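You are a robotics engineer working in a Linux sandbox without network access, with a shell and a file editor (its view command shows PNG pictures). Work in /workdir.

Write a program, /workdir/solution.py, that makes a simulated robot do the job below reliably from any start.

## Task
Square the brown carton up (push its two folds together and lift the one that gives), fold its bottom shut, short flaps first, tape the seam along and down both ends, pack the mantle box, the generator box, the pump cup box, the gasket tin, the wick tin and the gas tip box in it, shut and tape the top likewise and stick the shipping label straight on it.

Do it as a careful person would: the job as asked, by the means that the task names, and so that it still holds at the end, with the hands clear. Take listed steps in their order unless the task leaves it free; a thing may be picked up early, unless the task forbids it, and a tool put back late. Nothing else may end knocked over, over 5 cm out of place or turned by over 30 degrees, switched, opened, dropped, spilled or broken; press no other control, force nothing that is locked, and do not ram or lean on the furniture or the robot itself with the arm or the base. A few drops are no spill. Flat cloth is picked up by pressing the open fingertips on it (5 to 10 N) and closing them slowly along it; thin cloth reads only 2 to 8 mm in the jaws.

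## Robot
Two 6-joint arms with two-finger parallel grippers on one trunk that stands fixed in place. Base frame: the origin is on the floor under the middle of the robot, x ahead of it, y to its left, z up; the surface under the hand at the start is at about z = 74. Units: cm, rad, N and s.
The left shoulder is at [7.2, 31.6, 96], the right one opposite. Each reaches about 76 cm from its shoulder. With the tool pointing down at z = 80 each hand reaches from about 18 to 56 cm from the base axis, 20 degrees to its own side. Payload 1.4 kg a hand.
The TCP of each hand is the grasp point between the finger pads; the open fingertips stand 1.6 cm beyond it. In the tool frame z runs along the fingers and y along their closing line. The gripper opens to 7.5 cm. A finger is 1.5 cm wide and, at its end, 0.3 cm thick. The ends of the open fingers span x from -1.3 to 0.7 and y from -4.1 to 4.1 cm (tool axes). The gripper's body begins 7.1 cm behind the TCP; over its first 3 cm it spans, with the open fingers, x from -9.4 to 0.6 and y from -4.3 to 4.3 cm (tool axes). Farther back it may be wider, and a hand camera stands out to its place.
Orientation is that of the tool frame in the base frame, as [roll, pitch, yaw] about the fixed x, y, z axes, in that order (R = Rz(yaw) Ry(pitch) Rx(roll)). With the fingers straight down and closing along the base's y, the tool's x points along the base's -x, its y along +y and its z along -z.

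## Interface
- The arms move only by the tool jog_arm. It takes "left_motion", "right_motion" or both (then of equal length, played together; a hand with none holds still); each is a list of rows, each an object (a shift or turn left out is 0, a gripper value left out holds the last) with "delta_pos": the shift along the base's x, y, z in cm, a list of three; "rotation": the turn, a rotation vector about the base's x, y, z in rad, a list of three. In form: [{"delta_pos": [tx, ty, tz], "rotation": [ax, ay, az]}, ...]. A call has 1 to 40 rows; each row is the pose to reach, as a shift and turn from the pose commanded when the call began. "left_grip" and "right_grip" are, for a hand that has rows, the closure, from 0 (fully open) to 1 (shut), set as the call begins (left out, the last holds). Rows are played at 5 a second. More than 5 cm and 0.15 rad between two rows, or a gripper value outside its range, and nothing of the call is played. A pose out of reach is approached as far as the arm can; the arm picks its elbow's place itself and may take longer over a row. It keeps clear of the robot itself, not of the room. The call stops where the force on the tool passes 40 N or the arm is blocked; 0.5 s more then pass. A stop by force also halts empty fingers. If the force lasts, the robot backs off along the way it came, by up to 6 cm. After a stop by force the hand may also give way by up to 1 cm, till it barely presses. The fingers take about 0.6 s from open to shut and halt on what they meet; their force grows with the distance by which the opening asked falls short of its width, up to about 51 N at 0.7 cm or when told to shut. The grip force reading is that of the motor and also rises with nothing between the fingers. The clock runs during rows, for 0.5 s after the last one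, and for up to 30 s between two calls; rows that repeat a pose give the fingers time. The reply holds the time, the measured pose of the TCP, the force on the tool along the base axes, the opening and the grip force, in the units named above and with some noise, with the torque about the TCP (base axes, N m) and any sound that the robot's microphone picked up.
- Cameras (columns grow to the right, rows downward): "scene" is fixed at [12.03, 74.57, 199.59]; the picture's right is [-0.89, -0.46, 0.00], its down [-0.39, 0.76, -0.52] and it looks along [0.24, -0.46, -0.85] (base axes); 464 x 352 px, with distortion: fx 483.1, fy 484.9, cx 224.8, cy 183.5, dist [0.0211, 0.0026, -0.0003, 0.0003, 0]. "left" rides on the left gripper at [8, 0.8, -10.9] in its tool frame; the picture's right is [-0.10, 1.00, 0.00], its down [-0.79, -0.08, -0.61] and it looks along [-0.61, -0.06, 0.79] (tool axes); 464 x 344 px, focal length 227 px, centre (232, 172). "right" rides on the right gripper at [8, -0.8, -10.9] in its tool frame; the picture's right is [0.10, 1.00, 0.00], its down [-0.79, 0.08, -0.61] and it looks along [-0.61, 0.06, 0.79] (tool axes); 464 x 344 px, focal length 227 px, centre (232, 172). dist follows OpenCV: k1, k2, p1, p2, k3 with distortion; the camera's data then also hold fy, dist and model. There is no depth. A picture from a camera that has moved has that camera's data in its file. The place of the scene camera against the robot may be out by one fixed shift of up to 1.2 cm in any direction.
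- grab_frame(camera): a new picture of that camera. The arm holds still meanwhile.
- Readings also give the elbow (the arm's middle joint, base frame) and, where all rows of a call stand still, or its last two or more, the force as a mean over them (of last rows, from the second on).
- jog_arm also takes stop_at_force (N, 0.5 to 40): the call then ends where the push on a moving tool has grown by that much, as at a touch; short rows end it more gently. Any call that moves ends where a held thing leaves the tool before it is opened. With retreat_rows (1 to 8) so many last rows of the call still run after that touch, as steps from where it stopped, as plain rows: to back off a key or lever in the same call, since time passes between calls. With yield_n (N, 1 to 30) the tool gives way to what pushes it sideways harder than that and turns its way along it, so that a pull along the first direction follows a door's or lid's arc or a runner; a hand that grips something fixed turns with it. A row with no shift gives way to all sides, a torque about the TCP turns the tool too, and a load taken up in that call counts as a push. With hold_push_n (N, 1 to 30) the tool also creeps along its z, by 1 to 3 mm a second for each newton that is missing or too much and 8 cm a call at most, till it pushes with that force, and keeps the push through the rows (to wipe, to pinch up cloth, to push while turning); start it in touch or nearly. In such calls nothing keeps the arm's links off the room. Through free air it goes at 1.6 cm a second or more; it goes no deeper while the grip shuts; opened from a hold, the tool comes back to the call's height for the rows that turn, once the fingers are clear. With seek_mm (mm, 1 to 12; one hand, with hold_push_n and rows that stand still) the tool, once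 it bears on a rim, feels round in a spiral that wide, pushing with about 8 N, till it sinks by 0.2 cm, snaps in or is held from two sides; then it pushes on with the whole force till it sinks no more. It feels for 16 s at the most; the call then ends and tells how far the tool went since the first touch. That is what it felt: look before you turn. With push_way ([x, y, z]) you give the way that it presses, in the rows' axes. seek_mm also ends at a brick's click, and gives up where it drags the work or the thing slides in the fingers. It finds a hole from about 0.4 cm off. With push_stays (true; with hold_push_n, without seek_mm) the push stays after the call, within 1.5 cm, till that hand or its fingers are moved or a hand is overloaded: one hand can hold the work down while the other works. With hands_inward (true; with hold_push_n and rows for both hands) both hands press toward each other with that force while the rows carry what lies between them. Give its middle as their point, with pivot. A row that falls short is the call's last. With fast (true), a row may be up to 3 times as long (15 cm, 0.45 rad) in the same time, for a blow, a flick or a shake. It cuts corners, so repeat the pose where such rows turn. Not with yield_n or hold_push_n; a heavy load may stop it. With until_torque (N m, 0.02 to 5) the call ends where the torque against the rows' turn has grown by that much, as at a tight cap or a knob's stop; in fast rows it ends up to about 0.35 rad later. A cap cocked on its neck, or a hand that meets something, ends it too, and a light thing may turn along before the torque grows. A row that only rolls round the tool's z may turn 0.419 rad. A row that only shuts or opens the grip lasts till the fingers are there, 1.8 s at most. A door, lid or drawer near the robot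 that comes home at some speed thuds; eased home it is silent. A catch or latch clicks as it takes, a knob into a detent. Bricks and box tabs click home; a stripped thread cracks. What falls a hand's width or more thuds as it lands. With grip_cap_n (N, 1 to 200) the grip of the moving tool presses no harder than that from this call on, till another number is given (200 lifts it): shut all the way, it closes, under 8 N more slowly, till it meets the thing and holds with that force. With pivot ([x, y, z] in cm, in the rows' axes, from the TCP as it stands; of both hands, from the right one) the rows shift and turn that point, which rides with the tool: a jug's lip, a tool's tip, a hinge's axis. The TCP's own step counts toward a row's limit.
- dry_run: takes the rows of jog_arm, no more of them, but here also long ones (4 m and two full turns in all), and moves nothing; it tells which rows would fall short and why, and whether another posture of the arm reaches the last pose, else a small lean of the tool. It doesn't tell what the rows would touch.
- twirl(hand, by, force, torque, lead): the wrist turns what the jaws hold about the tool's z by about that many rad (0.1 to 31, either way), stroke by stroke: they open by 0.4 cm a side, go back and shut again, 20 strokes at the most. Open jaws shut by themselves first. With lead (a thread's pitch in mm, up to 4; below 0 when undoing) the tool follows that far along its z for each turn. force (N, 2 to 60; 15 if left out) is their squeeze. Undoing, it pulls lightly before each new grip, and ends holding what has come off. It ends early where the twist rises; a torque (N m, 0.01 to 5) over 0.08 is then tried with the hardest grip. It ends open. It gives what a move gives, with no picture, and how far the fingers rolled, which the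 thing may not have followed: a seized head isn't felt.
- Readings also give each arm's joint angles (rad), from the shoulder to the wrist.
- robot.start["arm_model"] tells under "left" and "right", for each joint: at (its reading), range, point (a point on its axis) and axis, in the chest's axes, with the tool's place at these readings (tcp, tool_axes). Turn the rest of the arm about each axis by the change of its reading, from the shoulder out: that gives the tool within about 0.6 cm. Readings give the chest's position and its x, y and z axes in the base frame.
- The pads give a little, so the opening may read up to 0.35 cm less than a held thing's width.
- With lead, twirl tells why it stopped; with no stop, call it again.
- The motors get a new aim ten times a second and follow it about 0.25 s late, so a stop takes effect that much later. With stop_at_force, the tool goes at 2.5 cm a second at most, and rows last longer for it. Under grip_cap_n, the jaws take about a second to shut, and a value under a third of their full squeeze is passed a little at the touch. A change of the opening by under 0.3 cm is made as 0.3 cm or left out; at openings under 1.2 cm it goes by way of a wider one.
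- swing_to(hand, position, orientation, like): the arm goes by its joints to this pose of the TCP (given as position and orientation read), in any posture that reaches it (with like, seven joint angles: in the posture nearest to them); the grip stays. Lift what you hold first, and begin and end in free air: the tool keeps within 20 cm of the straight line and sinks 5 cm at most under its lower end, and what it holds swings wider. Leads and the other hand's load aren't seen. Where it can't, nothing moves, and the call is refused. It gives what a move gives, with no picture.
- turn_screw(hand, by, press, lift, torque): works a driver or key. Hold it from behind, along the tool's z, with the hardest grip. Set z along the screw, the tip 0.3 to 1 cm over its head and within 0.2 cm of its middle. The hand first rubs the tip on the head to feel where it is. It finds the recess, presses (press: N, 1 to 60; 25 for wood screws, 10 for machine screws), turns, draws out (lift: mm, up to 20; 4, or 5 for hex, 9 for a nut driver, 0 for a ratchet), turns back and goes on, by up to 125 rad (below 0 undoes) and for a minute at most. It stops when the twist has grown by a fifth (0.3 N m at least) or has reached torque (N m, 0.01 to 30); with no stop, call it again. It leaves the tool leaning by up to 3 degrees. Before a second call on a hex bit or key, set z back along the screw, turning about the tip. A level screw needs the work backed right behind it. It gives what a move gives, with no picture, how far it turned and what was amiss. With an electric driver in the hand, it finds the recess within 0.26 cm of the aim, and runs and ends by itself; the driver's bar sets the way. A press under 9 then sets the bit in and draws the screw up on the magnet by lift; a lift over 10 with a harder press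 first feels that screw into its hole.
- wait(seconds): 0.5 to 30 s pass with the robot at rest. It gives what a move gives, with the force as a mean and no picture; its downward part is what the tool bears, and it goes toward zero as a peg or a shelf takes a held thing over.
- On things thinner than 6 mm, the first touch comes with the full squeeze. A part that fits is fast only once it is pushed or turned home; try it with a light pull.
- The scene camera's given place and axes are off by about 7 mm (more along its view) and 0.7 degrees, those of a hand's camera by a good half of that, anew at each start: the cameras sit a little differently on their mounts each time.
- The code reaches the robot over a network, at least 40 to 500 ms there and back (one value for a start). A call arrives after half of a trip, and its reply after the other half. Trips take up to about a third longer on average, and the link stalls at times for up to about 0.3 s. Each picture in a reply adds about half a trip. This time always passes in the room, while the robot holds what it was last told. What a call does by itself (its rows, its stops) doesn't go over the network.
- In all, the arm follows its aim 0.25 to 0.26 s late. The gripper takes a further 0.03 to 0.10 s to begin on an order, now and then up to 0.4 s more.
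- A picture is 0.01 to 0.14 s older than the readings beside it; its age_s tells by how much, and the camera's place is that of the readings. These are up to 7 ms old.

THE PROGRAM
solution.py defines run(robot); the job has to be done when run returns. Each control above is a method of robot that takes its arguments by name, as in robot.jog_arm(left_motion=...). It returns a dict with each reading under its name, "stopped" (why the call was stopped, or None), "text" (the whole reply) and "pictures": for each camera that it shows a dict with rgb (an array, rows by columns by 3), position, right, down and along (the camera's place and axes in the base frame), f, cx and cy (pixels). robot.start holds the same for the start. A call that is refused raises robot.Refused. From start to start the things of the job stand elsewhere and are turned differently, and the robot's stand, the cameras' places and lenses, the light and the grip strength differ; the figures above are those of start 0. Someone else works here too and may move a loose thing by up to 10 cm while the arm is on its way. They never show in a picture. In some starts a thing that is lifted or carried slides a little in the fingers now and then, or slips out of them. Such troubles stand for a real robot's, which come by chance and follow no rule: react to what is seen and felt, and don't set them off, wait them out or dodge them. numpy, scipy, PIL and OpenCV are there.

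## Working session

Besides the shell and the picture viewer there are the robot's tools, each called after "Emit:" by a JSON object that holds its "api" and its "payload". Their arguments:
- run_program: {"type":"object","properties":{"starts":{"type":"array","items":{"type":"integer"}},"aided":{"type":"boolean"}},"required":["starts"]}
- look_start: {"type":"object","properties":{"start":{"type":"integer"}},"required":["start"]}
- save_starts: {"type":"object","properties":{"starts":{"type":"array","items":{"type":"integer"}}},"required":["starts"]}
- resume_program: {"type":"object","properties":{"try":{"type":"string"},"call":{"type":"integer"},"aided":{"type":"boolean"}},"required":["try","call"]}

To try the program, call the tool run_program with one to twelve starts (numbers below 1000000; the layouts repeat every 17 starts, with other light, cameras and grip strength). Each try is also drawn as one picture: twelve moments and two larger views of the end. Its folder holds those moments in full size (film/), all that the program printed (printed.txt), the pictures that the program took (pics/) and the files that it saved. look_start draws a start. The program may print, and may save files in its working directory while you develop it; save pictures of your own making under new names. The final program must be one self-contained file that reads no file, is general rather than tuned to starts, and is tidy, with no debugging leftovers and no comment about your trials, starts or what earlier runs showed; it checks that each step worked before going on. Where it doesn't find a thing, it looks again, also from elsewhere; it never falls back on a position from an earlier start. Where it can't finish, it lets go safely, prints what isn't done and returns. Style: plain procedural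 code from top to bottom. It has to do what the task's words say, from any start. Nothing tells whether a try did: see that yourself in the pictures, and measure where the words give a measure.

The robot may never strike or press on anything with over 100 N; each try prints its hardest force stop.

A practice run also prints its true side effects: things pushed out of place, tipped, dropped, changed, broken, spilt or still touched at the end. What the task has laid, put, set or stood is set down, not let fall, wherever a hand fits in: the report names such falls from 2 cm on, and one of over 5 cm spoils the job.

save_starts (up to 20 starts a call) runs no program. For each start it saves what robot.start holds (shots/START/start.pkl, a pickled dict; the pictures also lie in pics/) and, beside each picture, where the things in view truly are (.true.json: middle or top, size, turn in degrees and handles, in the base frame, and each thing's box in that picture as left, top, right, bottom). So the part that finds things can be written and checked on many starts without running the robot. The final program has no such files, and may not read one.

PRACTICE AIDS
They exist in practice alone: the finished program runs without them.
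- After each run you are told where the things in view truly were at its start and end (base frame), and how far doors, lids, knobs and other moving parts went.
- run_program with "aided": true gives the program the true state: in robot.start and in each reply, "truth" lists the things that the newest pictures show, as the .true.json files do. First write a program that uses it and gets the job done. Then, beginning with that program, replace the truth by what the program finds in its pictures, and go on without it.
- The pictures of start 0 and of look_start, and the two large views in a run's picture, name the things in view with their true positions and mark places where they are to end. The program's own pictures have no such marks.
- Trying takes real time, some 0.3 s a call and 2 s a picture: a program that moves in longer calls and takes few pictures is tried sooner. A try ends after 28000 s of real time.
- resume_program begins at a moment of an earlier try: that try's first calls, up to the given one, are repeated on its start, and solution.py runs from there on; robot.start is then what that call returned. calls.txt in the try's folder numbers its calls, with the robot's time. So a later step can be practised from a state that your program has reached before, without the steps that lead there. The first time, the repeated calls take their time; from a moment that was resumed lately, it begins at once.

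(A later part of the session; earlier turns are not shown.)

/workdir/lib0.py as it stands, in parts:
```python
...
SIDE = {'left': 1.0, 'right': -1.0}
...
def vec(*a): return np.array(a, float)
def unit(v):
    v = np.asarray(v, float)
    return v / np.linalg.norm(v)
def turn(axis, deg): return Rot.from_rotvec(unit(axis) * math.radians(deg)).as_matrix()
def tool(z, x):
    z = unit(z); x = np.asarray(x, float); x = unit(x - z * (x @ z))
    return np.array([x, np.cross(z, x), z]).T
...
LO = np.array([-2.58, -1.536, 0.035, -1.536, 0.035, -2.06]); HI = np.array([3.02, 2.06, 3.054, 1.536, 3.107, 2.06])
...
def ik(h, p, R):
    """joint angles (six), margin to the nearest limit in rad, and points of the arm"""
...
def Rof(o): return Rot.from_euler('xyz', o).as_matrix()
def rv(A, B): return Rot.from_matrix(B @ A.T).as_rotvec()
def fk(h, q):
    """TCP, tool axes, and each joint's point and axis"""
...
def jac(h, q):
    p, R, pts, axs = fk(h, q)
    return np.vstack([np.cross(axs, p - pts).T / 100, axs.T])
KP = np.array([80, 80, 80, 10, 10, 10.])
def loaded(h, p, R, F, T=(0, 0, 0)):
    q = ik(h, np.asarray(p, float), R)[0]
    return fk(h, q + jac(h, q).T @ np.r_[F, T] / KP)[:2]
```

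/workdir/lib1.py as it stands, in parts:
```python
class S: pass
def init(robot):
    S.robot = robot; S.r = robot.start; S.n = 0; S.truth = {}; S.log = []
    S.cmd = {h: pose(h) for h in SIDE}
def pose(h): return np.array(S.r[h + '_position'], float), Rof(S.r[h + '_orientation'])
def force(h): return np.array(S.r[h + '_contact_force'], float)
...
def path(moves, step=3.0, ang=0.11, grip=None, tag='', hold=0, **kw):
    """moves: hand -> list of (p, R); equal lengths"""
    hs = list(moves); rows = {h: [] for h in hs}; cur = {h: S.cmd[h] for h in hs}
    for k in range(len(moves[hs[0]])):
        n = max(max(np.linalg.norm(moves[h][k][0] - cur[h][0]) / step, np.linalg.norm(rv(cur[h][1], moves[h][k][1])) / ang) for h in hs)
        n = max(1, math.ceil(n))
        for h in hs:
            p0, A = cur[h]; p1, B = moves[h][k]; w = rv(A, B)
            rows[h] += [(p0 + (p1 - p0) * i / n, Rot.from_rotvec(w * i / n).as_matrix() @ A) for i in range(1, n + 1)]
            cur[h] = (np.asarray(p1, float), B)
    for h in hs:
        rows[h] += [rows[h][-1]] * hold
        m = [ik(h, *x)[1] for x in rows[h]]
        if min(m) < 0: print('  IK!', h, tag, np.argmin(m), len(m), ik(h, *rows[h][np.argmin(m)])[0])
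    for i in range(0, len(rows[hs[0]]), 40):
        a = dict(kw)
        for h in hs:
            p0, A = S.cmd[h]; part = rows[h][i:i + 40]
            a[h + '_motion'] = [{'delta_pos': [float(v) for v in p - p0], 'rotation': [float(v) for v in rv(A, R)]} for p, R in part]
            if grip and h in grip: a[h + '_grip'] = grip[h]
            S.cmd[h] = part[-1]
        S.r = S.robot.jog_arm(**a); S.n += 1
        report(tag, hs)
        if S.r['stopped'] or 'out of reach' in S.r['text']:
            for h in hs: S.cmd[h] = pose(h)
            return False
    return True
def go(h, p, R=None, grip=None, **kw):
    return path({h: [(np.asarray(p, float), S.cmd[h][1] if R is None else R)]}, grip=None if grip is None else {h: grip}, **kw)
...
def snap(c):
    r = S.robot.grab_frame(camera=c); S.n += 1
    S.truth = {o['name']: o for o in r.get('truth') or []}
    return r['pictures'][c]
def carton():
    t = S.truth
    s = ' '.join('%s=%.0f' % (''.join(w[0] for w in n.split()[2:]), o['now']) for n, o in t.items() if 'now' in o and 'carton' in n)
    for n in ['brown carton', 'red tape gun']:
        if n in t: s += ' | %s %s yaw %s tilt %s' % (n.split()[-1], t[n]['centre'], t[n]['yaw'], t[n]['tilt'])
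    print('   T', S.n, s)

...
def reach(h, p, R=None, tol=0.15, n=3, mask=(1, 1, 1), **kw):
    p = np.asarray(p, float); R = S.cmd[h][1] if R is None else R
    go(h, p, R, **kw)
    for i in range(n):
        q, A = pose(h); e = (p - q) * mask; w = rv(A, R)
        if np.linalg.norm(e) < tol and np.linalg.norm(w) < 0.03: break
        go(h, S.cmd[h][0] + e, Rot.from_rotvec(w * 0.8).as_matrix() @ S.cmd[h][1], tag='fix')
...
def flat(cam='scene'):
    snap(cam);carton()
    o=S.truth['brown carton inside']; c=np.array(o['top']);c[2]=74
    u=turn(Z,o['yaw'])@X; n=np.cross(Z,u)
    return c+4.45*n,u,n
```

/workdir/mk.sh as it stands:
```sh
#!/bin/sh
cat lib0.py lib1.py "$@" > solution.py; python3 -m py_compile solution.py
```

```bash
cd /workdir; cat >> lib0.py <<'EOF'
def outward(h, p): return unit((np.asarray(p, float) - vec(6, 30 * SIDE[h], 0)) * [1, 1, 0])
def lean(h, p, R, want=0.12):
    """R, leant away from the shoulder by as little as reaching p takes"""
    ax = np.cross(outward(h, p), Z)
    for a in range(0, 62, 2):
        A = turn(ax, a) @ R
        if ik(h, np.asarray(p, float), A)[1] > want: break
    return A
EOF
cat > e2.py <<'EOF'
def run(robot):
    init(robot)
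    go('right',[27,-20,92],grip=1,tag='#')
    c,u,n=flat()
    B=tool(-Z,-n)
    k=c-3*u-2*n
    B=lean('left',k+Z*10,B)
    path({'left':[(k+Z*10,B),(k+Z*3.5,B)]},tag='#',grip={'left':1})
    go('left',*loaded('left',k+Z*2.4,B,-15*Z),step=.4)
    m=c+13*u
    R=tool(-Z+.85*n,u)
    def at(nn,z): return m+nn*n+Z*z-1.5*R[:,2]
    path({'right':[(at(-14.5,8),R),(at(-14.5,2.5),R)]},tag='#')
    go('right',at(-14.5,-.3),step=.4)
    go('right',*loaded('right',at(-12.5,-.2),R,5*n),step=.4)
    snap('right')
    for a in [10,25,45,65,90]:
        r=math.radians(a)
        go('right',*loaded('right',at(-5.1-7*math.cos(r),1+7*math.sin(r)),R,4*n*math.cos(r)),step=.5)
        snap('right');carton()
    go('right',S.cmd['right'][0]-5*n+Z*2,step=1)
    snap('right');carton()
    S.robot.wait(seconds=10)
    snap('right');carton()
EOF
./mk.sh e2.py
```

```text
(no output)
```

Emit:
{"api": "run_program", "payload": {"starts": [1], "aided": true}}

```text
start 1: the program ran to its end; ended at 44 s after 22 calls; force stops 0; side effects: or carton left is still touched; picture: runs/014_start1/film.png
truly, at the start (base frame, cm): brown carton middle [51.4, 10.1, 74.2], turned -88.0 degrees; mantle box middle [43.4, 39.2, 76.7], turned 67.0 degrees; brown carton inside top [46.9, 9.9, 81.8], turned -88.0 degrees; generator box middle [63.7, 32.1, 76.4], turned 68.0 degrees; pump cup box middle [47.1, 49.1, 76.6], turned 72.0 degrees; gasket tin middle [53.0, 35.1, 76.4], turned 67.0 degrees; wick tin middle [56.9, 45.4, 76.8], turned 72.0 degrees; gas tip box middle [67.6, 42.4, 76.5], turned 72.0 degrees; shipping label middle [54.4, -39.9, 82.7], turned -89.0 degrees; brown carton back bottom flap middle [43.0, -5.2, 75.1], turned to 0.0 degrees (shut 90.0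, open 0.0); brown carton front bottom flap middle [42.5, 9.8, 74.2], turned to 0.0 degrees (shut 90.0, open 0.0); brown carton left bottom flap middle [42.8, 13.3, 74.8], turned to 0.0 degrees (shut 90.0, open 0.0); brown carton back wall middle [51.9, -4.9, 75.1], turned to 178.0 degrees (shut 90.0, open 0.0); brown carton left wall middle [51.3, 13.6, 74.8], turned to 2.0 degrees (shut 90.0, open 0.0); brown carton back top flap middle [60.7, -4.7, 75.1], turned to 0.0 degrees (shut 90.0, open 0.0); red tape gun middle [53.5, -24.4, 78.1], turned 1.0 degrees
truly, at the end (base frame, cm): brown carton middle [51.7, 10.1, 74.2], turned -87.0 degrees; mantle box middle [43.4, 39.2, 76.7], turned 67.0 degrees; brown carton inside top [47.2, 9.8, 81.8], turned -87.0 degrees; generator box middle [63.7, 32.1, 76.4], turned 68.0 degrees; pump cup box middle [47.1, 49.1, 76.6], turned 72.0 degrees; gasket tin middle [53.0, 35.1, 76.4], turned 67.0 degrees; wick tin middle [56.9, 45.4, 76.8], turned 72.0 degrees; gas tip box middle [67.6, 42.4, 76.5], turned 72.0 degrees; shipping label middle [54.4, -39.9, 82.7], turned -89.0 degrees; brown carton left wall middle [51.5, 13.6, 74.8], turned to 2.0 degrees (shut 90.0, open 0.0); brown carton left bottom flap middle [43.0, 13.1, 74.8], turned to 0.0 degrees (shut 90.0, open 0.0); brown carton front bottom flap middle [42.8, 9.6, 74.2], turned to 0.1 degrees (shut 90.0, open 0.0); brown carton back bottom flap middle [43.6, -5.4, 75.1], turned to 0.4 degrees (shut 90.0, open 0.0); brown carton left top flap middle [60.0, 14.0, 74.8], turned to 0.0 degrees (shut 90.0, open 0.0); brown carton front top flap middle [60.5, 10.5, 74.2], turned to 0.0 degrees (shut 90.0, open 0.0); brown carton back wall middle [52.5, -4.9, 75.1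], turned to 178.0 degrees (shut 90.0, open 0.0)
truly, parts that move: brown carton back bottom flap turns from 90 (shut) to 0 (open) degrees: 0 at the start, -10.4 to 0.5 on the way, 0.4 at the end; brown carton front bottom flap turns from 90 (shut) to 0 (open) degrees: 0 at the start, 0 to 0.1 on the way, 0.1 at the end; brown carton left bottom flap turns from 90 (shut) to 0 (open) degrees: 0 at the start, 0 to 0 on the way, 0 at the end; brown carton back wall turns from 90 (shut) to 0 (open) degrees: 178 at the start, 178 to 178 on the way, 178 at the end; brown carton left wall turns from 90 (shut) to 0 (open) degrees: 2 at the start, 2 to 2 on the way, 2 at the end; brown carton back top flap turns from 90 (shut) to 0 (open) degrees: 0 at the start, 0 to 0 on the way, 0 at the end; brown carton left top flap turns from 90 (shut) to 0 (open) degrees: 0 at the start, 0 to 0 on the way, 0 at the end; brown carton front top flap turns from 90 (shut) to 0 (open) degrees: 0 at the start, 0 to 0 on the way, 0 at the end
   T 2 bbf=0 bw=178 fbf=0 lbf=0 | carton [51.4, 10.1, 74.2] yaw -88.0 tilt 0 | gun [53.5, -24.4, 78.1] yaw 1.0 tilt 0
4  l p[48.9 13.3 76.4] e[1.0 -0.6 4.7] a[-2 -2 -0] F[-4 2 15] w0.00  
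6  r p[36.5 -3.3 75.5] e[0.1 0.2 0.7] a[1 0 -0] F[-2 -1 5] w0.00  
7  r p[38.6 -3.1 75.8] e[-1.5 -0.3 -0.6] a[-1 2 1] F[-6 -3 3] w0.00  
9  r p[38.8 -3.2 76.6] e[-1.5 -0.2 -1.9] a[-1 3 1] F[-1 -0 -8] w0.00  
   T 10 lw=2 bbf=-5 lbf=0 fbf=0 rbf=-0 ltf=0 ftf=0 | carton [51.6, 10.1, 74.2] yaw -87.0 tilt 0
11  r p[38.9 -3.4 77.7] e[-1.8 -0.3 -2.5] a[-1 4 1] F[-4 -2 -6] w0.00  
   T 12 lw=2 bbf=-10 lbf=0 fbf=0 rbf=-0 ltf=0 ftf=0 | carton [51.6, 10.1, 74.2] yaw -87.0 tilt 0
13  r p[41.2 -3.0 80.8] e[-0.6 0.0 -1.1] a[-0 1 1] F[-1 1 -5] w0.00  
   T 14 lw=2 lbf=0 bbf=0 fbf=0 ltf=0 ftf=0 bw=178 | carton [51.7, 10.1, 74.2] yaw -87.0 tilt 0
15  r p[43.0 -3.3 82.2] e[-0.4 -0.2 -0.8] a[-1 0 -0] F[-0 1 -3] w0.00  
   T 16 lw=2 lbf=0 bbf=0 fbf=0 ltf=0 bw=178 ftf=0 | carton [51.7, 10.1, 74.2] yaw -87.0 tilt 0
17  r p[45.5 -3.1 83.5] e[-0.2 0.0 0.4] a[0 -1 -0] F[-3 -4 -1] w0.00  
   T 18 lw=2 lbf=0 fbf=0 bbf=0 bw=178 ltf=0 ftf=0 | carton [51.7, 10.1, 74.2] yaw -87.0 tilt 0
19  r p[41.0 -3.1 84.7] e[0.3 0.2 -0.5] a[0 1 0] F[5 5 -2] w0.00  
   T 20 lw=2 lbf=0 fbf=0 bbf=0 ltf=0 ftf=0 bw=178 | carton [51.7, 10.1, 74.2] yaw -87.0 tilt 0
   T 21 lw=2 lbf=0 fbf=0 bbf=0 ltf=0 ftf=0 bw=178 | carton [51.7, 10.1, 74.2] yaw -87.0 tilt 0
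```

```bash
cd /workdir
cat > e2.py <<'EOF'
def run(robot):
    init(robot)
    c,u,n=flat()
    L=tool(-Z+.2*n,-u)
    def al(nn,z): return c+0*u+nn*n+Z*z-1.5*L[:,2]
    path({'left':[(al(-14.5,8),L),(al(-14.5,2.5),L)]},tag='#',grip={'left':1})
    go('left',al(-14.5,-.5),step=.3)
    z0=pose('left')[0][2]
    p=al(-14.5,0);p[2]=z0+.6
    reach('left',p,tol=.07,n=4,mask=(0,0,1),tag='#')
    go('left',S.cmd['left'][0]+n*2.8,step=.4)
    p=pose('left')[0];p[2]=z0+.35
    go('left',*loaded('left',p+.4*n,L,-18*Z),step=.4)
    snap('left')
    c,u,n=flat()
    m=c+22*u
    R=tool(-Z+.85*n,u)
    def at(nn,z): return m+nn*n+Z*z-1.5*R[:,2]
    path({'right':[(at(-14.5,8),R),(at(-14.5,2.5),R)]},tag='#')
    go('right',at(-14.5,-.3),step=.4)
    go('right',*loaded('right',at(-12.5,-.2),R,3*n),step=.4)
    for z in [1.5,2.5,3.5,5,7]:
        go('right',*loaded('right',at(-12.2,z)-u*z*z/30,R,3*n),step=.5)
        snap('right');carton()
    go('right',S.cmd['right'][0]-5*n,step=1)
    snap('right');carton()
EOF
./mk.sh e2.py
```

```text
(no output)
```

Emit:
{"api": "resume_program", "payload": {"try": "runs/014_start1", "call": 1, "aided": true}}

```text
start 1: the program ran to its end; ended at 42 s after 27 calls; force stops 0; side effects: or carton left bottom is still touched; picture: runs/015_start1/film.png
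truly, at the start (base frame, cm): brown carton middle [51.4, 10.1, 74.2], turned -88.0 degrees; mantle box middle [43.4, 39.2, 76.7], turned 67.0 degrees; brown carton inside top [46.9, 9.9, 81.8], turned -88.0 degrees; generator box middle [63.7, 32.1, 76.4], turned 68.0 degrees; pump cup box middle [47.1, 49.1, 76.6], turned 72.0 degrees; gasket tin middle [53.0, 35.1, 76.4], turned 67.0 degrees; wick tin middle [56.9, 45.4, 76.8], turned 72.0 degrees; gas tip box middle [67.6, 42.4, 76.5], turned 72.0 degrees; shipping label middle [54.4, -39.9, 82.7], turned -89.0 degrees; brown carton back bottom flap middle [43.0, -5.2, 75.1], turned to 0.0 degrees (shut 90.0, open 0.0); brown carton front bottom flap middle [42.5, 9.8, 74.2], turned to 0.0 degrees (shut 90.0, open 0.0); brown carton left bottom flap middle [42.8, 13.3, 74.8], turned to 0.0 degrees (shut 90.0, open 0.0); brown carton back wall middle [51.9, -4.9, 75.1], turned to 178.0 degrees (shut 90.0, open 0.0); brown carton left wall middle [51.3, 13.6, 74.8], turned to 2.0 degrees (shut 90.0, open 0.0); brown carton back top flap middle [60.7, -4.7, 75.1], turned to 0.0 degrees (shut 90.0, open 0.0); red tape gun middle [53.5, -24.4, 78.1], turned 1.0 degrees
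truly, at the end (base frame, cm): brown carton middle [51.5, 10.1, 74.2], turned -88.0 degrees; mantle box middle [43.4, 39.2, 76.7], turned 67.0 degrees; brown carton inside top [47.0, 9.9, 81.8], turned -88.0 degrees; generator box middle [63.7, 32.1, 76.4], turned 68.0 degrees; pump cup box middle [47.1, 49.1, 76.6], turned 72.0 degrees; gasket tin middle [53.0, 35.1, 76.4], turned 67.0 degrees; wick tin middle [56.9, 45.4, 76.8], turned 72.0 degrees; gas tip box middle [67.6, 42.4, 76.5], turned 72.0 degrees; shipping label middle [54.4, -39.9, 82.7], turned -89.0 degrees; brown carton front bottom flap middle [42.6, 9.8, 74.2], turned to -0.1 degrees (shut 90.0, open 0.0); brown carton left bottom flap middle [42.9, 13.3, 74.8], turned to 0.7 degrees (shut 90.0, open 0.0); brown carton right bottom flap middle [43.6, -8.7, 74.4], turned to -0.1 degrees (shut 90.0, open 0.0); brown carton back bottom flap middle [43.1, -5.2, 75.1], turned to -0.3 degrees (shut 90.0, open 0.0); brown carton left wall middle [51.3, 13.6, 74.8], turned to 2.0 degrees (shut 90.0, open 0.0); brown carton back wall middle [52.0, -4.9, 75.1], turned to 178.0 degrees (shut 90.0, open 0.0); brown carton right wall middle [52.1, -8.4, 74.4], turned to 2.0 degrees (shut 90.0, open 0.0)
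truly, parts that move: brown carton back bottom flap turns from 90 (shut) to 0 (open) degrees: 0 at the start, -7.1 to 0.5 on the way, -0.3 at the end; brown carton front bottom flap turns from 90 (shut) to 0 (open) degrees: 0 at the start, -0.9 to 0 on the way, -0.1 at the end; brown carton left bottom flap turns from 90 (shut) to 0 (open) degrees: 0 at the start, 0 to 1.4 on the way, 0.7 at the end; brown carton back wall turns from 90 (shut) to 0 (open) degrees: 178 at the start, 178 to 178 on the way, 178 at the end; brown carton left wall turns from 90 (shut) to 0 (open) degrees: 2 at the start, 2 to 2 on the way, 2 at the end; brown carton back top flap turns from 90 (shut) to 0 (open) degrees: 0 at the start, 0 to 0 on the way, 0 at the end; brown carton left top flap turns from 90 (shut) to 0 (open) degrees: 0 at the start, 0 to 0 on the way, 0 at the end; brown carton front top flap turns from 90 (shut) to 0 (open) degrees: 0 at the start, 0 to 0 on the way, -0 at the end
   T 1 bbf=0 bw=178 fbf=0 lbf=0 | carton [51.4, 10.1, 74.2] yaw -88.0 tilt 0 | gun [53.5, -24.4, 78.1] yaw 1.0 tilt 0
3  l p[36.7 9.3 75.6] e[0.1 -0.2 0.6] a[-1 0 1] F[0 0 3] w0.00  
9  l p[39.3 9.5 76.8] e[-0.1 -0.1 0.3] a[-0 -1 0] F[-4 2 1] w0.00  
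10  l p[39.1 9.5 76.4] e[3.5 -1.3 4.6] a[-1 -9 -1] F[-4 1 22] w0.00  
   T 12 fbf=-0 lbf=1 lw=2 bbf=0 bw=178 ltf=0 ftf=0 | carton [51.4, 10.1, 74.2] yaw -88.0 tilt 0
14  r p[36.8 -12.4 75.4] e[0.1 0.0 0.5] a[1 0 -0] F[-1 -0 6] w0.00  
15  r p[38.8 -12.3 75.5] e[-1.1 -0.4 -0.4] a[-1 2 1] F[-6 -2 5] w0.00  
16  r p[38.8 -12.3 76.2] e[-1.3 -0.5 -1.4] a[-1 3 1] F[-2 0 -5] w0.00  
   T 17 fbf=-0 lbf=1 rbf=-0 bbf=-4 lw=2 rw=2 bw=178 | carton [51.4, 10.1, 74.2] yaw -88.0 tilt 0
18  r p[38.8 -12.3 77.0] e[-1.3 -0.6 -1.6] a[-1 4 1] F[-2 -1 -5] w0.00  
   T 19 fbf=-1 lbf=1 rbf=-0 bbf=-7 lw=2 rw=2 bw=178 | carton [51.5, 10.1, 74.2] yaw -88.0 tilt 0
20  r p[39.6 -11.6 79.0] e[-0.5 -0.1 -0.6] a[-0 2 1] F[1 1 -5] w0.00  
   T 21 fbf=-0 lbf=1 rbf=-0 bbf=-0 lw=2 rw=2 bw=178 | carton [51.5, 10.1, 74.2] yaw -88.0 tilt 0
22  r p[39.8 -11.4 80.4] e[-0.3 -0.3 -0.7] a[-0 1 1] F[0 -1 -3] w0.00  
   T 23 fbf=-0 lbf=1 rbf=-0 bbf=-0 lw=2 rw=2 bw=178 | carton [51.5, 10.1, 74.2] yaw -88.0 tilt 0
24  r p[39.8 -10.7 82.3] e[-0.2 -0.3 -0.7] a[-0 1 1] F[0 -1 -4] w0.00  
   T 25 fbf=-0 lbf=1 rbf=-0 bbf=-0 lw=2 rw=2 bw=178 | carton [51.5, 10.1, 74.2] yaw -88.0 tilt 0
26  r p[35.2 -10.4 82.8] e[0.2 0.1 -0.2] a[0 1 1] F[4 3 -0] w0.00  
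   T 27 fbf=-0 lbf=1 rbf=-0 bbf=-0 lw=2 bw=178 rw=2 | carton [51.5, 10.1, 74.2] yaw -88.0 tilt 0
```

```bash
cd /workdir; ls runs/015_start1; cat > an1.py <<'EOF'
import glob,pickle
from lib0 import *
import matplotlib; matplotlib.use('Agg')
import matplotlib.pyplot as plt
D=[]
for f in sorted(glob.glob('runs/*/log.pkl')):
    L=pickle.load(open(f,'rb'))
    for (r0,c0),(r,c) in zip(L,L[1:]):
        if r['stopped'] or 'out of reach' in r['text']: continue
        for h in SIDE:
            if np.allclose(c0[h][0],c[h][0]) or r[h+'_position'][2]<78.5: continue
            q=ik(h,np.array(r[h+'_position']),Rof(r[h+'_orientation']))[0]
            q0=ik(h,np.array(r0[h+'_position']),Rof(r0[h+'_orientation']))[0]
            qc=ik(h,*c[h])[0]
            if np.abs(qc-q).max()>.1: continue
            D.append(np.r_[q-q0,qc-q,SIDE[h]])
D=np.array(D);print(len(D))
fig,ax=plt.subplots(2,3,figsize=(12,6))
for i,a in enumerate(ax.flat):
    a.scatter(np.clip(D[:,i],-.1,.1),D[:,6+i],c=D[:,12],s=12);a.grid();a.set_title('J%d'%(i+1))
plt.savefig('v/m.png',dpi=80)
EOF
python3 an1.py
```

```text
calls.txt
film
film.png
log.pkl
pics
printed.txt
solution.pyTraceback (most recent call last):
  File "/workdir/an1.py", line 3, in <module>
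    import matplotlib; matplotlib.use('Agg')
    ^^^^^^^^^^^^^^^^^
ModuleNotFoundError: No module named 'matplotlib'
```

```bash
cd /workdir; cat > e3.py <<'EOF'
def run(robot):
    init(robot)
    rng=np.random.default_rng(1)
    D=tool(-Z,-X)
    for k in range(12):
        base={}
        for h in SIDE:
            while True:
                p=vec(rng.uniform(30,58),SIDE[h]*rng.uniform(16,32),rng.uniform(90,98))
                o=outward(h,p)
                R=lean(h,p,turn(Z,rng.uniform(-40,40))@tool(-Z,-o),.3)
                if ik(h,p,R)[1]>.29: break
            base[h]=(p,R)
        path({h:[base[h]] for h in SIDE},tag='#')
        for j in range(5):
            s=[2,1,.3,1,3][j]
            path({h:[(S.cmd[h][0]+rng.normal(size=3)*s*.6,turn(rng.normal(size=3),s*2)@S.cmd[h][1])] for h in SIDE},step=1,tag='#',hold=2*(k%2))
EOF
./mk.sh e3.py
cat > an1.py <<'EOF'
import glob,pickle,sys
from lib0 import *
np.set_printoptions(precision=4)
for f in sys.argv[1:]:
  L=pickle.load(open(f+'/log.pkl','rb'))
  for h in SIDE:
    D=[]
    for (r0,c0),(r,c) in zip(L,L[1:]):
        if r['stopped'] or 'out of reach' in r['text']: continue
        q=ik(h,np.array(r[h+'_position']),Rof(r[h+'_orientation']))[0]
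        q0=ik(h,np.array(r0[h+'_position']),Rof(r0[h+'_orientation']))[0]
        qc=ik(h,*c[h])[0]
        D.append(np.r_[q-q0,qc-q])
    D=np.array(D)
    for i in range(6):
        o=[]
        for lo,hi in [(-9,-.1),(-.1,-.02),(-.02,-.004),(-.004,.004),(.004,.02),(.02,.1),(.1,9)]:
            m=(D[:,i]>lo)&(D[:,i]<hi)
            o.append('%6.1f±%3.1f'%(D[m,6+i].mean()*1e3,D[m,6+i].std()*1e3) if m.sum() else '     -    ')
        print(h[0],i+1,' '.join(o))
EOF
```

```text
(no output)
```

Emit:
{"api": "run_program", "payload": {"starts": [1]}}

```text
start 1: the program ran to its end; ended at 114 s after 72 calls; force stops 0; side effects: none; picture: runs/016_start1/film.png
truly, at the start (base frame, cm): brown carton middle [51.4, 10.1, 74.2], turned -88.0 degrees; mantle box middle [43.4, 39.2, 76.7], turned 67.0 degrees; brown carton inside top [46.9, 9.9, 81.8], turned -88.0 degrees; generator box middle [63.7, 32.1, 76.4], turned 68.0 degrees; pump cup box middle [47.1, 49.1, 76.6], turned 72.0 degrees; gasket tin middle [53.0, 35.1, 76.4], turned 67.0 degrees; wick tin middle [56.9, 45.4, 76.8], turned 72.0 degrees; gas tip box middle [67.6, 42.4, 76.5], turned 72.0 degrees; shipping label middle [54.4, -39.9, 82.7], turned -89.0 degrees; brown carton back bottom flap middle [43.0, -5.2, 75.1], turned to 0.0 degrees (shut 90.0, open 0.0); brown carton front bottom flap middle [42.5, 9.8, 74.2], turned to 0.0 degrees (shut 90.0, open 0.0); brown carton left bottom flap middle [42.8, 13.3, 74.8], turned to 0.0 degrees (shut 90.0, open 0.0); brown carton back wall middle [51.9, -4.9, 75.1], turned to 178.0 degrees (shut 90.0, open 0.0); brown carton left wall middle [51.3, 13.6, 74.8], turned to 2.0 degrees (shut 90.0, open 0.0); brown carton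 back top flap middle [60.7, -4.7, 75.1], turned to 0.0 degrees (shut 90.0, open 0.0); red tape gun middle [53.5, -24.4, 78.1], turned 1.0 degrees
truly, at the end (base frame, cm): brown carton middle [51.4, 10.1, 74.2], turned -88.0 degrees; mantle box middle [43.4, 39.2, 76.7], turned 67.0 degrees; brown carton inside top [46.9, 9.9, 81.8], turned -88.0 degrees; generator box middle [63.7, 32.1, 76.4], turned 68.0 degrees; pump cup box middle [47.1, 49.1, 76.6], turned 72.0 degrees; gasket tin middle [53.0, 35.1, 76.4], turned 67.0 degrees; wick tin middle [56.9, 45.4, 76.8], turned 72.0 degrees; gas tip box middle [67.6, 42.4, 76.5], turned 72.0 degrees; shipping label middle [54.4, -39.9, 82.7], turned -89.0 degrees; brown carton left wall middle [51.3, 13.6, 74.8], turned to 2.0 degrees (shut 90.0, open 0.0); brown carton left top flap middle [59.8, 13.8, 74.8], turned to 0.0 degrees (shut 90.0, open 0.0); brown carton left bottom flap middle [42.8, 13.3, 74.8], turned to 0.0 degrees (shut 90.0, open 0.0); brown carton front top flap middle [60.3, 10.3, 74.2], turned to 0.0 degrees (shut 90.0, open 0.0); brown carton right bottom flap middle [43.5, -8.7, 74.4], turned to -0.0 degrees (shut 90.0, open 0.0); brown carton front bottom flap middle [42.5, 9.8, 74.2], turned to 0.0 degrees (shut 90.0, open 0.0); brown carton back bottom flap middle [43.0, -5.2, 75.1], turned to 0.0 degrees (shut 90.0, open 0.0)
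truly, parts that move: brown carton back bottom flap turns from 90 (shut) to 0 (open) degrees: 0 at the start, 0 to 0 on the way, 0 at the end; brown carton front bottom flap turns from 90 (shut) to 0 (open) degrees: 0 at the start, 0 to 0 on the way, 0 at the end; brown carton left bottom flap turns from 90 (shut) to 0 (open) degrees: 0 at the start, 0 to 0 on the way, 0 at the end; brown carton back wall turns from 90 (shut) to 0 (open) degrees: 178 at the start, 178 to 178 on the way, 178 at the end; brown carton left wall turns from 90 (shut) to 0 (open) degrees: 2 at the start, 2 to 2 on the way, 2 at the end; brown carton back top flap turns from 90 (shut) to 0 (open) degrees: 0 at the start, 0 to 0 on the way, 0 at the end; brown carton left top flap turns from 90 (shut) to 0 (open) degrees: 0 at the start, 0 to 0 on the way, 0 at the end; brown carton front top flap turns from 90 (shut) to 0 (open) degrees: 0 at the start, 0 to 0 on the way, 0 at the end
  IK! left # 5 6 [ 0.19  1.17  0.24  1.49  1.55 -0.52]
18 # l p[56.7 23.0 91.4] e[-0.8 1.2 -0.5] a[2 1 -0] F[-1 1 -0] w7.50  
18 # r p[44.3 -21.6 91.7] e[-0.2 0.1 -0.8] a[-0 1 0] F[6 2 -1] w7.50  left hand out of reach, approached as far as the arm can: row 6 (row 6: joint 4 at its end (1 is at the shoulder); short by 0.8 cm and 0.017 rad)
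  IK! right # 1 2 [0.28 1.06 0.24 1.54 1.65 0.07]
42 # l p[33.5 18.4 100.0] e[0.5 -0.5 0.4] a[1 -1 -0] F[4 -2 3] w7.50  
42 # r p[54.7 -16.9 98.5] e[-0.0 0.3 1.1] a[2 -2 -1] F[-5 -1 -2] w7.50  right hand out of reach, approached as far as the arm can: row 2 (row 2: joint 4 at its end (1 is at the shoulder); short by 0.4 cm and 0.017 rad)
```

```bash
cd /workdir; python3 an1.py $(ls -d runs/* | tail -1)
```

```text
l 1   -9.2±9.1   -8.7±9.1   -6.9±9.2   -2.1±9.6    2.5±9.1    1.8±7.1    1.1±7.9
l 2  -16.3±6.5   -9.3±7.8  -13.2±5.8    6.4±9.5   14.5±7.7   20.0±8.3   27.5±8.3
l 3  -24.0±16.6  -10.1±14.3   -3.3±9.3    3.3±16.4    0.4±13.9    5.5±15.5   15.3±9.5
l 4   -6.0±5.7    3.5±7.8    3.6±11.0    5.9±7.8   11.3±5.4   15.6±11.4   20.3±4.4
l 5      -      -12.2±14.4   -8.6±14.7   -6.2±13.3    7.5±9.9    1.9±12.1   -2.2±0.0
l 6  -19.5±9.3  -17.0±6.6  -17.2±9.1  -12.8±8.9   -2.6±6.2   -3.4±6.3  -10.1±8.2
r 1   -3.1±2.0   -6.2±2.7   -6.2±2.4   -1.6±4.2    3.8±2.6    6.6±3.5    2.3±2.1
r 2  -16.7±7.6  -11.0±10.8  -18.8±10.1    3.2±13.3    9.7±9.5   14.1±13.7   16.8±10.3
r 3   -4.7±11.5  -10.6±9.7   -1.0±7.6    1.6±10.2    4.0±9.1    8.7±9.5   10.1±12.7
r 4   -2.5±1.6   -6.9±9.0   -4.7±8.3    0.4±3.8    6.9±5.3    3.9±7.5    4.7±9.2
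r 5      -      -12.4±6.2   -7.0±4.4   -3.4±6.8    1.0±4.2    6.1±6.0      -    
r 6   -1.8±3.4   -3.1±5.8    3.1±5.8    6.7±4.2   11.6±6.1   15.8±4.7   12.8±6.2
```

```bash
cd /workdir; cat > an1.py <<'EOF'
import glob,pickle,sys
from lib0 import *
L=pickle.load(open(sys.argv[1]+'/log.pkl','rb'))
h='right'
for k,((r0,c0),(r,c)) in enumerate(zip(L,L[1:])):
    if k>38: break
    q=np.delete(r[h+'_joint angles'],2);q0=np.delete(r0[h+'_joint angles'],2)
    qc=ik(h,*c[h])[0]; qm=ik(h,np.array(r[h+'_position']),Rof(r[h+'_orientation']))[0]
    P=fk(h,q)[2]
    print(k,' '.join('%5d/%3d'%(a*1e3,b*1e3) for a,b in zip(q-q0,qc-qm)),' r=%.0f'%np.linalg.norm((P[4]-P[0])[:2]))
EOF
python3 an1.py runs/016_start1
```

```text
0    24/ 10   -48/-14    67/  7   -72/ -5    20/ 13    34/ 13  r=35
1    -2/ -1     4/  4   -13/-11    28/  4     0/  3     8/  9  r=35
2     0/  1    -2/  7     0/ -6     0/  0     4/  7    10/ 10  r=35
3    -5/ -7    21/ 11   -40/-11    38/  5    12/  3    12/  8  r=35
4   -17/ -4   -26/-15    33/ 11    27/  3    29/ 10   -91/ -8  r=34
5   -50/ -4   272/ 13   -98/-13   -91/ -3   -69/ -4  -307/ -1  r=40
6   -47/ -5  -113/-14   131/ 11   -66/ -6   -40/ -8   -40/-10  r=38
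7   -37/ -4   -10/-15    20/  8   -34/-10    -7/ -4   -48/ -5  r=38
8    -4/ -5   -21/-13    14/  7    -6/ -6     0/ -3   -10/ -4  r=37
9    10/  5   -55/-10    34/  5   -12/ -2    10/  7     1/  7  r=36
10     9/  3   -31/-14    71/  8   -63/ -5    -4/ -1   109/  6  r=35
11   183/  3   323/ 11  -462/ -5   234/  0    28/  8   184/ 10  r=43
12    -1/  1    31/ 13     0/ -7   -29/ -6    36/  6   -44/-10  r=43
13    -2/  0    12/ 14   -31/-15    36/ 10   -12/ -2    -9/ -5  r=44
14     5/  5     2/  8     0/  0     4/  2     3/  1    -1/ -3  r=43
15     7/  4    -3/-16    79/  1   -60/ -3    -2/  0   -24/ -4  r=43
16   -70/ -3   -68/-15   -24/ -8    24/  3   -78/ -2   -92/ -3  r=42
17  -153/  0   -45/  0   -28/ -5    36/  5    48/ 14    36/ 13  r=42
18   -23/ -2   -50/  5    65/ 13   -52/ -6   -48/ -1     0/  8  r=41
19     8/  8     0/ 20     0/ -1     0/ -1    25/  9     4/ 13  r=41
20     0/  5     0/ 13    -4/  0     2/ -2     0/ 11     0/  6  r=41
21    -5/ -1    31/ 31   -47/ -5    24/  6     0/  4     1/  8  r=42
22    25/  8   -19/ -4    -2/ 16    -6/ -5    78/ 11    -3/  3  r=41
23     3/ -9  -374/ -2   493/ 36    25/-12   -24/-19   710/  6  r=31
24   -14/ -8   -26/  4    90/ 26   -96/-24     2/-10   -50/-10  r=30
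25    -4/ -8     2/ 23     0/ 14   -28/-23     4/ -3     7/  5  r=30
26     4/  0    -2/ 20     2/ 20   -10/-20    10/ -3    17/  2  r=30
27     4/  3   -21/  2    43/ 23   -26/-21    22/  0     5/  7  r=30
28   -20/-10   -41/  1    10/ 26   -57/-24   -39/-21   -22/ -8  r=29
29   -82/ -4   273/ 28  -345/ -1   228/ -1   -16/ -2  -267/ -8  r=36
30     4/  3    68/ 25  -129/  1    88/  0    50/  3    19/ 14  r=37
31   -16/ -5    49/ 21   -74/  5    56/ -2     2/ -4     2/  8  r=38
32     0/ -5     0/ 16     0/ 12     0/ -4    -4/-11     0/  0  r=38
33     4/  0     6/ 22    -8/  6     0/ -4     0/ -9    32/ 11  r=38
34    71/  3    51/ 28    34/ 22   -10/-16   -50/-12    39/  8  r=39
35   236/  5   192/ 28  -418/-10  -315/ -4     0/ -4  -264/ -1  r=47
36    19/  6    90/ 34  -182/-22   131/ 23    14/  4    33/ 13  r=48
37    -1/  2   -11/ -5    53/  4   -30/  3    12/  4    21/  9  r=48
38     0/  0     0/ -6    -5/  2     8/  3     0/ -3     1/  9  r=48
```

```bash
cd /workdir; cat >> lib0.py <<'EOF'
def project(cam, P):
    d = np.asarray(P, float) - cam['position']
    z = d @ cam['along']; x = d @ cam['right'] / z; y = d @ cam['down'] / z
    if 'dist' in cam:
        k1, k2, p1, p2, k3 = cam['dist']; r2 = x * x + y * y; k = 1 + r2 * (k1 + r2 * (k2 + r2 * k3))
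        x, y = x * k + 2 * p1 * x * y + p2 * (r2 + 2 * x * x), y * k + p1 * (r2 + 2 * y * y) + 2 * p2 * x * y
    return np.stack([cam['cx'] + cam['f'] * x, cam['cy'] + cam.get('fy', cam['f']) * y], -1)
EOF
cat > an2.py <<'EOF'
import pickle,json
from lib0 import *
ims=[]
for i in [0,1,2,3,4,6,9,10,13]:
    s=pickle.load(open('shots/%d/start.pkl'%i,'rb'));t={}
    for c in ['scene','left','right']:
        for o in json.load(open('shots/%d/pics/000_%s.true.json'%(i,c)))['things']: t[o['name']]=o
    o=t['brown carton inside'];u=turn(Z,o['yaw'])@X;n=np.cross(Z,u);c=np.array(o['top'])+4.45*n;c[2]=75.2
    cam=s['pictures']['right'];im=cam['rgb'][:,:,::-1].copy()
    for a,b in [((-11,-12.3),(4,-12.3)),((4,-12.7),(26,-12.7)),((26,-12.7),(26,12.7)),((4,-12.7),(4,12.7)),((-11,-12.7),(-11,12.7)),((-11,12.7),(26,12.7))]:
        P=[c+x*u+y*n-Z*(.5 if x<0 else 0) for x,y in (a,b)]
        q=(project(cam,P)*16).astype(int);cv2.line(im,tuple(q[0]),tuple(q[1]),(0,255,0),1,cv2.LINE_AA,4)
    ims.append(im[:240])
cv2.imwrite('v/m.png',np.vstack([np.hstack(ims[i*3:i*3+3]) for i in range(3)]))
EOF
python3 an2.py
```

```text
(no output)
```

View /workdir/v/m.png

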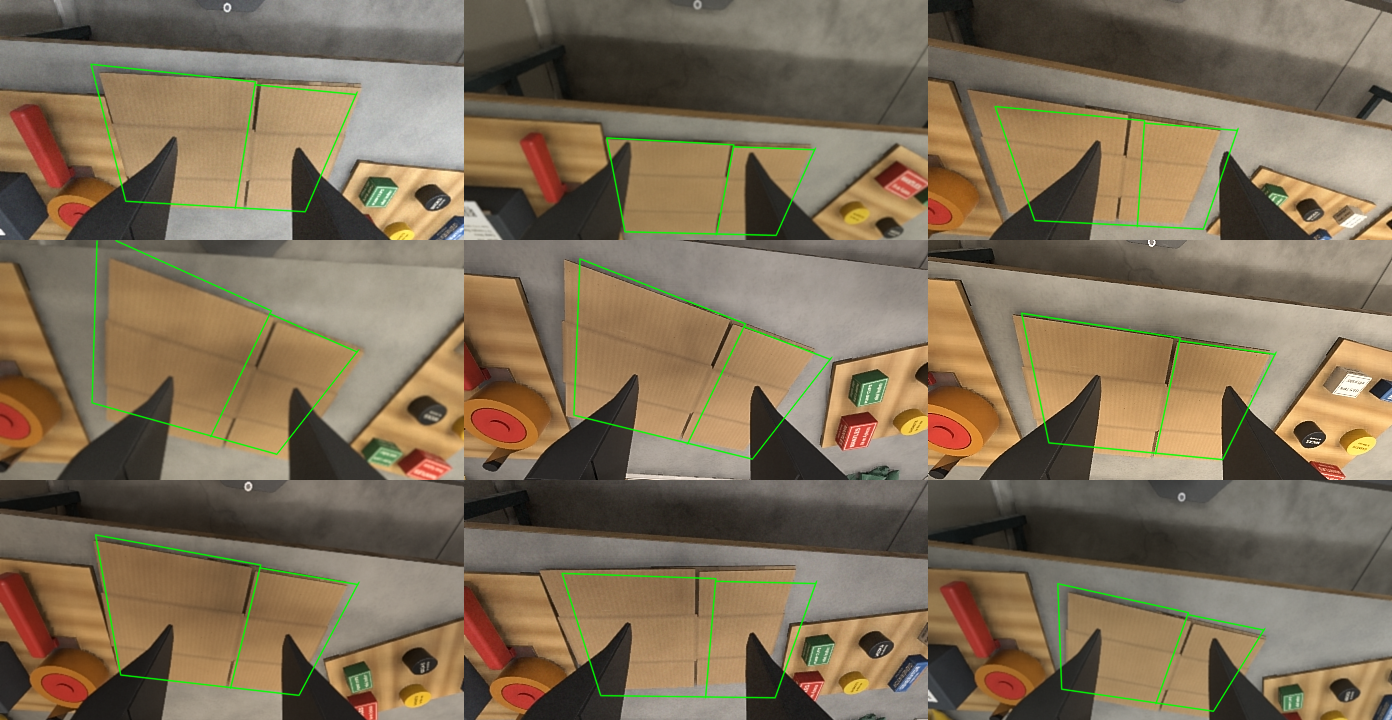

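```bash
cd /workdir
cat > lib1.py <<'EOF'
BAND = np.array([4.5, 13, 9, 5, 5, 7]) * 1e-3
class S: pass
def init(robot):
    S.robot = robot; S.r = robot.start; S.n = 0; S.truth = {}; S.log = []
    S.cmd, S.aim, S.off, S.bias = {}, {}, {}, {}
    for h in SIDE: resync(h)
def resync(h):
    S.cmd[h] = pose(h); S.aim[h] = pose(h) + (np.zeros(3),); S.off[h] = np.zeros(6); S.bias[h] = np.zeros(6)
def pose(h): return np.array(S.r[h + '_position'], float), Rof(S.r[h + '_orientation'])
def force(h): return np.array(S.r[h + '_contact_force'], float)
def fm(v, d=1): return '[' + ' '.join('%.*f' % (d, x) for x in v) + ']'
def extra(r):
    return ' | '.join(l[:170] for l in r['text'].split('\n') if not l.startswith(('clock', 'left_', 'right_', 'chest', 'stopped')) and 'joints allow' not in l and 'stops so far' not in l)
def report(tag, hs):
    S.log.append(({k: v for k, v in S.r.items() if k not in ('pictures', 'arm_model')}, dict(S.cmd), dict(S.aim)))
    pickle.dump(S.log, open('log.pkl', 'wb'))
    if tag in ('#', 'fix') and not S.r['stopped'] and not extra(S.r): return
    for h in hs:
        p, R = pose(h)
        print('%d %s %s p%s e%s a%s F%s w%.2f' % (S.n, tag, h[0], fm(p), fm(p - S.aim[h][0]), fm(np.degrees(rv(S.aim[h][1], R)), 0), fm(force(h), 0), S.r[h + '_gripper_width']), *([(S.r['stopped'] or '')[:110], extra(S.r)] if h == hs[-1] else []))
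def path(moves, step=3.0, ang=0.085, grip=None, tag='', hold=0, **kw):
    """moves: hand -> list of (p, R[, F]); equal lengths"""
    hs = list(moves); aims = {h: [] for h in hs}; cur = {h: S.aim[h] for h in hs}
    for k in range(len(moves[hs[0]])):
        nxt = {h: (np.asarray(moves[h][k][0], float), moves[h][k][1], np.asarray(moves[h][k][2], float) if len(moves[h][k]) > 2 else np.zeros(3)) for h in hs}
        n = max(max(np.linalg.norm(nxt[h][0] - cur[h][0]) / step, np.linalg.norm(rv(cur[h][1], nxt[h][1])) / ang, np.linalg.norm(nxt[h][2] - cur[h][2]) / 2.5) for h in hs)
        n = max(1, math.ceil(n))
        for h in hs:
            (p0, A, F0), (p1, B, F1) = cur[h], nxt[h]; w = rv(A, B)
            aims[h] += [(p0 + (p1 - p0) * i / n, Rot.from_rotvec(w * i / n).as_matrix() @ A, F0 + (F1 - F0) * i / n) for i in range(1, n + 1)]
        cur = nxt
    for h in hs: aims[h] += [aims[h][-1]] * hold
    for i in range(0, len(aims[hs[0]]), 40):
        a = dict(kw)
        for h in hs:
            p0, A = S.cmd[h]; q0 = ik(h, *S.aim[h][:2])[0]; rows = []
            for p, R, F in aims[h][i:i + 40]:
                q, m, _ = ik(h, p, R)
                if m < 0: print('  IK!', h, tag, fm(p), fm(q, 2))
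                S.off[h] = np.clip(S.off[h] + 4 * (q - q0), -BAND, BAND); q0 = q
                c = fk(h, np.clip(q + S.off[h] + S.bias[h] + jac(h, q)[:3].T @ F / KP, LO + .005, HI - .005))[:2]
                rows.append({'delta_pos': [float(v) for v in c[0] - p0], 'rotation': [float(v) for v in rv(A, c[1])]})
                S.cmd[h] = c; S.aim[h] = (p, R, F)
            a[h + '_motion'] = rows
            if grip and h in grip: a[h + '_grip'] = grip[h]
        S.r = S.robot.jog_arm(**a); S.n += 1
        report(tag, hs)
        if S.r['stopped'] or 'out of reach' in S.r['text']:
            for h in hs: resync(h)
            return False
    return True
def go(h, p, R=None, F=(0, 0, 0), grip=None, **kw):
    return path({h: [(p, S.aim[h][1] if R is None else R, F)]}, grip=None if grip is None else {h: grip}, **kw)
def grip(h, g, hold=3, **kw): return go(h, *S.aim[h], grip=g, hold=hold, tag='grip', **kw)
def trim(h, tol=0.12, n=2):
    for i in range(n):
        p, R = pose(h)
        if np.linalg.norm(p - S.aim[h][0]) < tol: break
        e = ik(h, *S.aim[h][:2])[0] - ik(h, p, R)[0]
        q = ik(h, *S.cmd[h])[0] - ik(h, p, R)[0]
        new = np.where(np.abs(e) > .002, np.sign(e) * BAND, S.off[h])
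        S.bias[h] += np.where(new * S.off[h] > 0, e, 0); S.off[h] = new
        go(h, *S.aim[h], tag='fix')
def swing(h, p, R):
    q, m, _ = ik(h, np.asarray(p, float), R)
    if m < 0: print('  IK! swing', q)
    S.r = S.robot.swing_to(hand=h, position=[float(v) for v in p], orientation=[float(v) for v in Rot.from_matrix(R).as_euler('xyz')], like=[float(v) for v in np.insert(q, 2, 0)]); S.n += 1
    resync(h); S.cmd[h] = (np.asarray(p, float), R); S.aim[h] = S.cmd[h] + (np.zeros(3),); report('swing', [h])
def snap(c):
    r = S.robot.grab_frame(camera=c); S.n += 1
    S.truth = {o['name']: o for o in r.get('truth') or []}
    return r['pictures'][c]
def carton(all=False):
    t = S.truth
    s = ' '.join('%s=%.0f' % (''.join(w[0] for w in n.split()[2:]), o['now']) for n, o in t.items() if 'now' in o and 'carton' in n and (all or abs(o['now']) > .6))
    for n in ['brown carton', 'red tape gun']:
        if n in t: s += ' | %s %s y%.0f t%.0f' % (n.split()[-1], fm(t[n]['centre']), t[n]['yaw'], t[n]['tilt'])
    print('   T', S.n, s)
def flat(cam='scene'):
    snap(cam);carton()
    o=S.truth['brown carton inside']; c=np.array(o['top']);c[2]=74
    u=turn(Z,o['yaw'])@X; n=np.cross(Z,u)
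    return c+4.45*n,u,n
EOF
cat > e2.py <<'EOF'
def run(robot):
    init(robot)
    c,u,n=flat()
    L=tool(-Z+.2*n,-u)
    def al(nn,z): return c+0*u+nn*n+Z*z-1.5*L[:,2]
    path({'left':[(al(-14.5,8),L),(al(-14.5,2.5),L)]},tag='#',grip={'left':1})
    go('left',al(-14.5,.6),step=.3)
    go('left',al(-11.8,.6),step=.4)
    go('left',al(-11.6,.35),F=-18*Z,step=.4)
    snap('left')
    c,u,n=flat()
    m=c+22*u
    R=tool(-Z+.85*n,u)
    def at(nn,z): return m+nn*n+Z*z-1.5*R[:,2]
    path({'right':[(at(-14.5,8),R),(at(-14.5,2.5),R)]},tag='#')
    go('right',at(-14.5,.1),step=.4)
    go('right',at(-12.5,0),R,3*n,step=.4)
    for z in [1.5,2.5,3.5,5,7]:
        go('right',at(-12.2,z)-u*z*z/30,R,3*n,step=.5)
        snap('right');carton()
    go('right',S.aim['right'][0]-5*n,step=1)
    snap('right');carton()
EOF
./mk.sh e2.py
```

```text
(no output)
```

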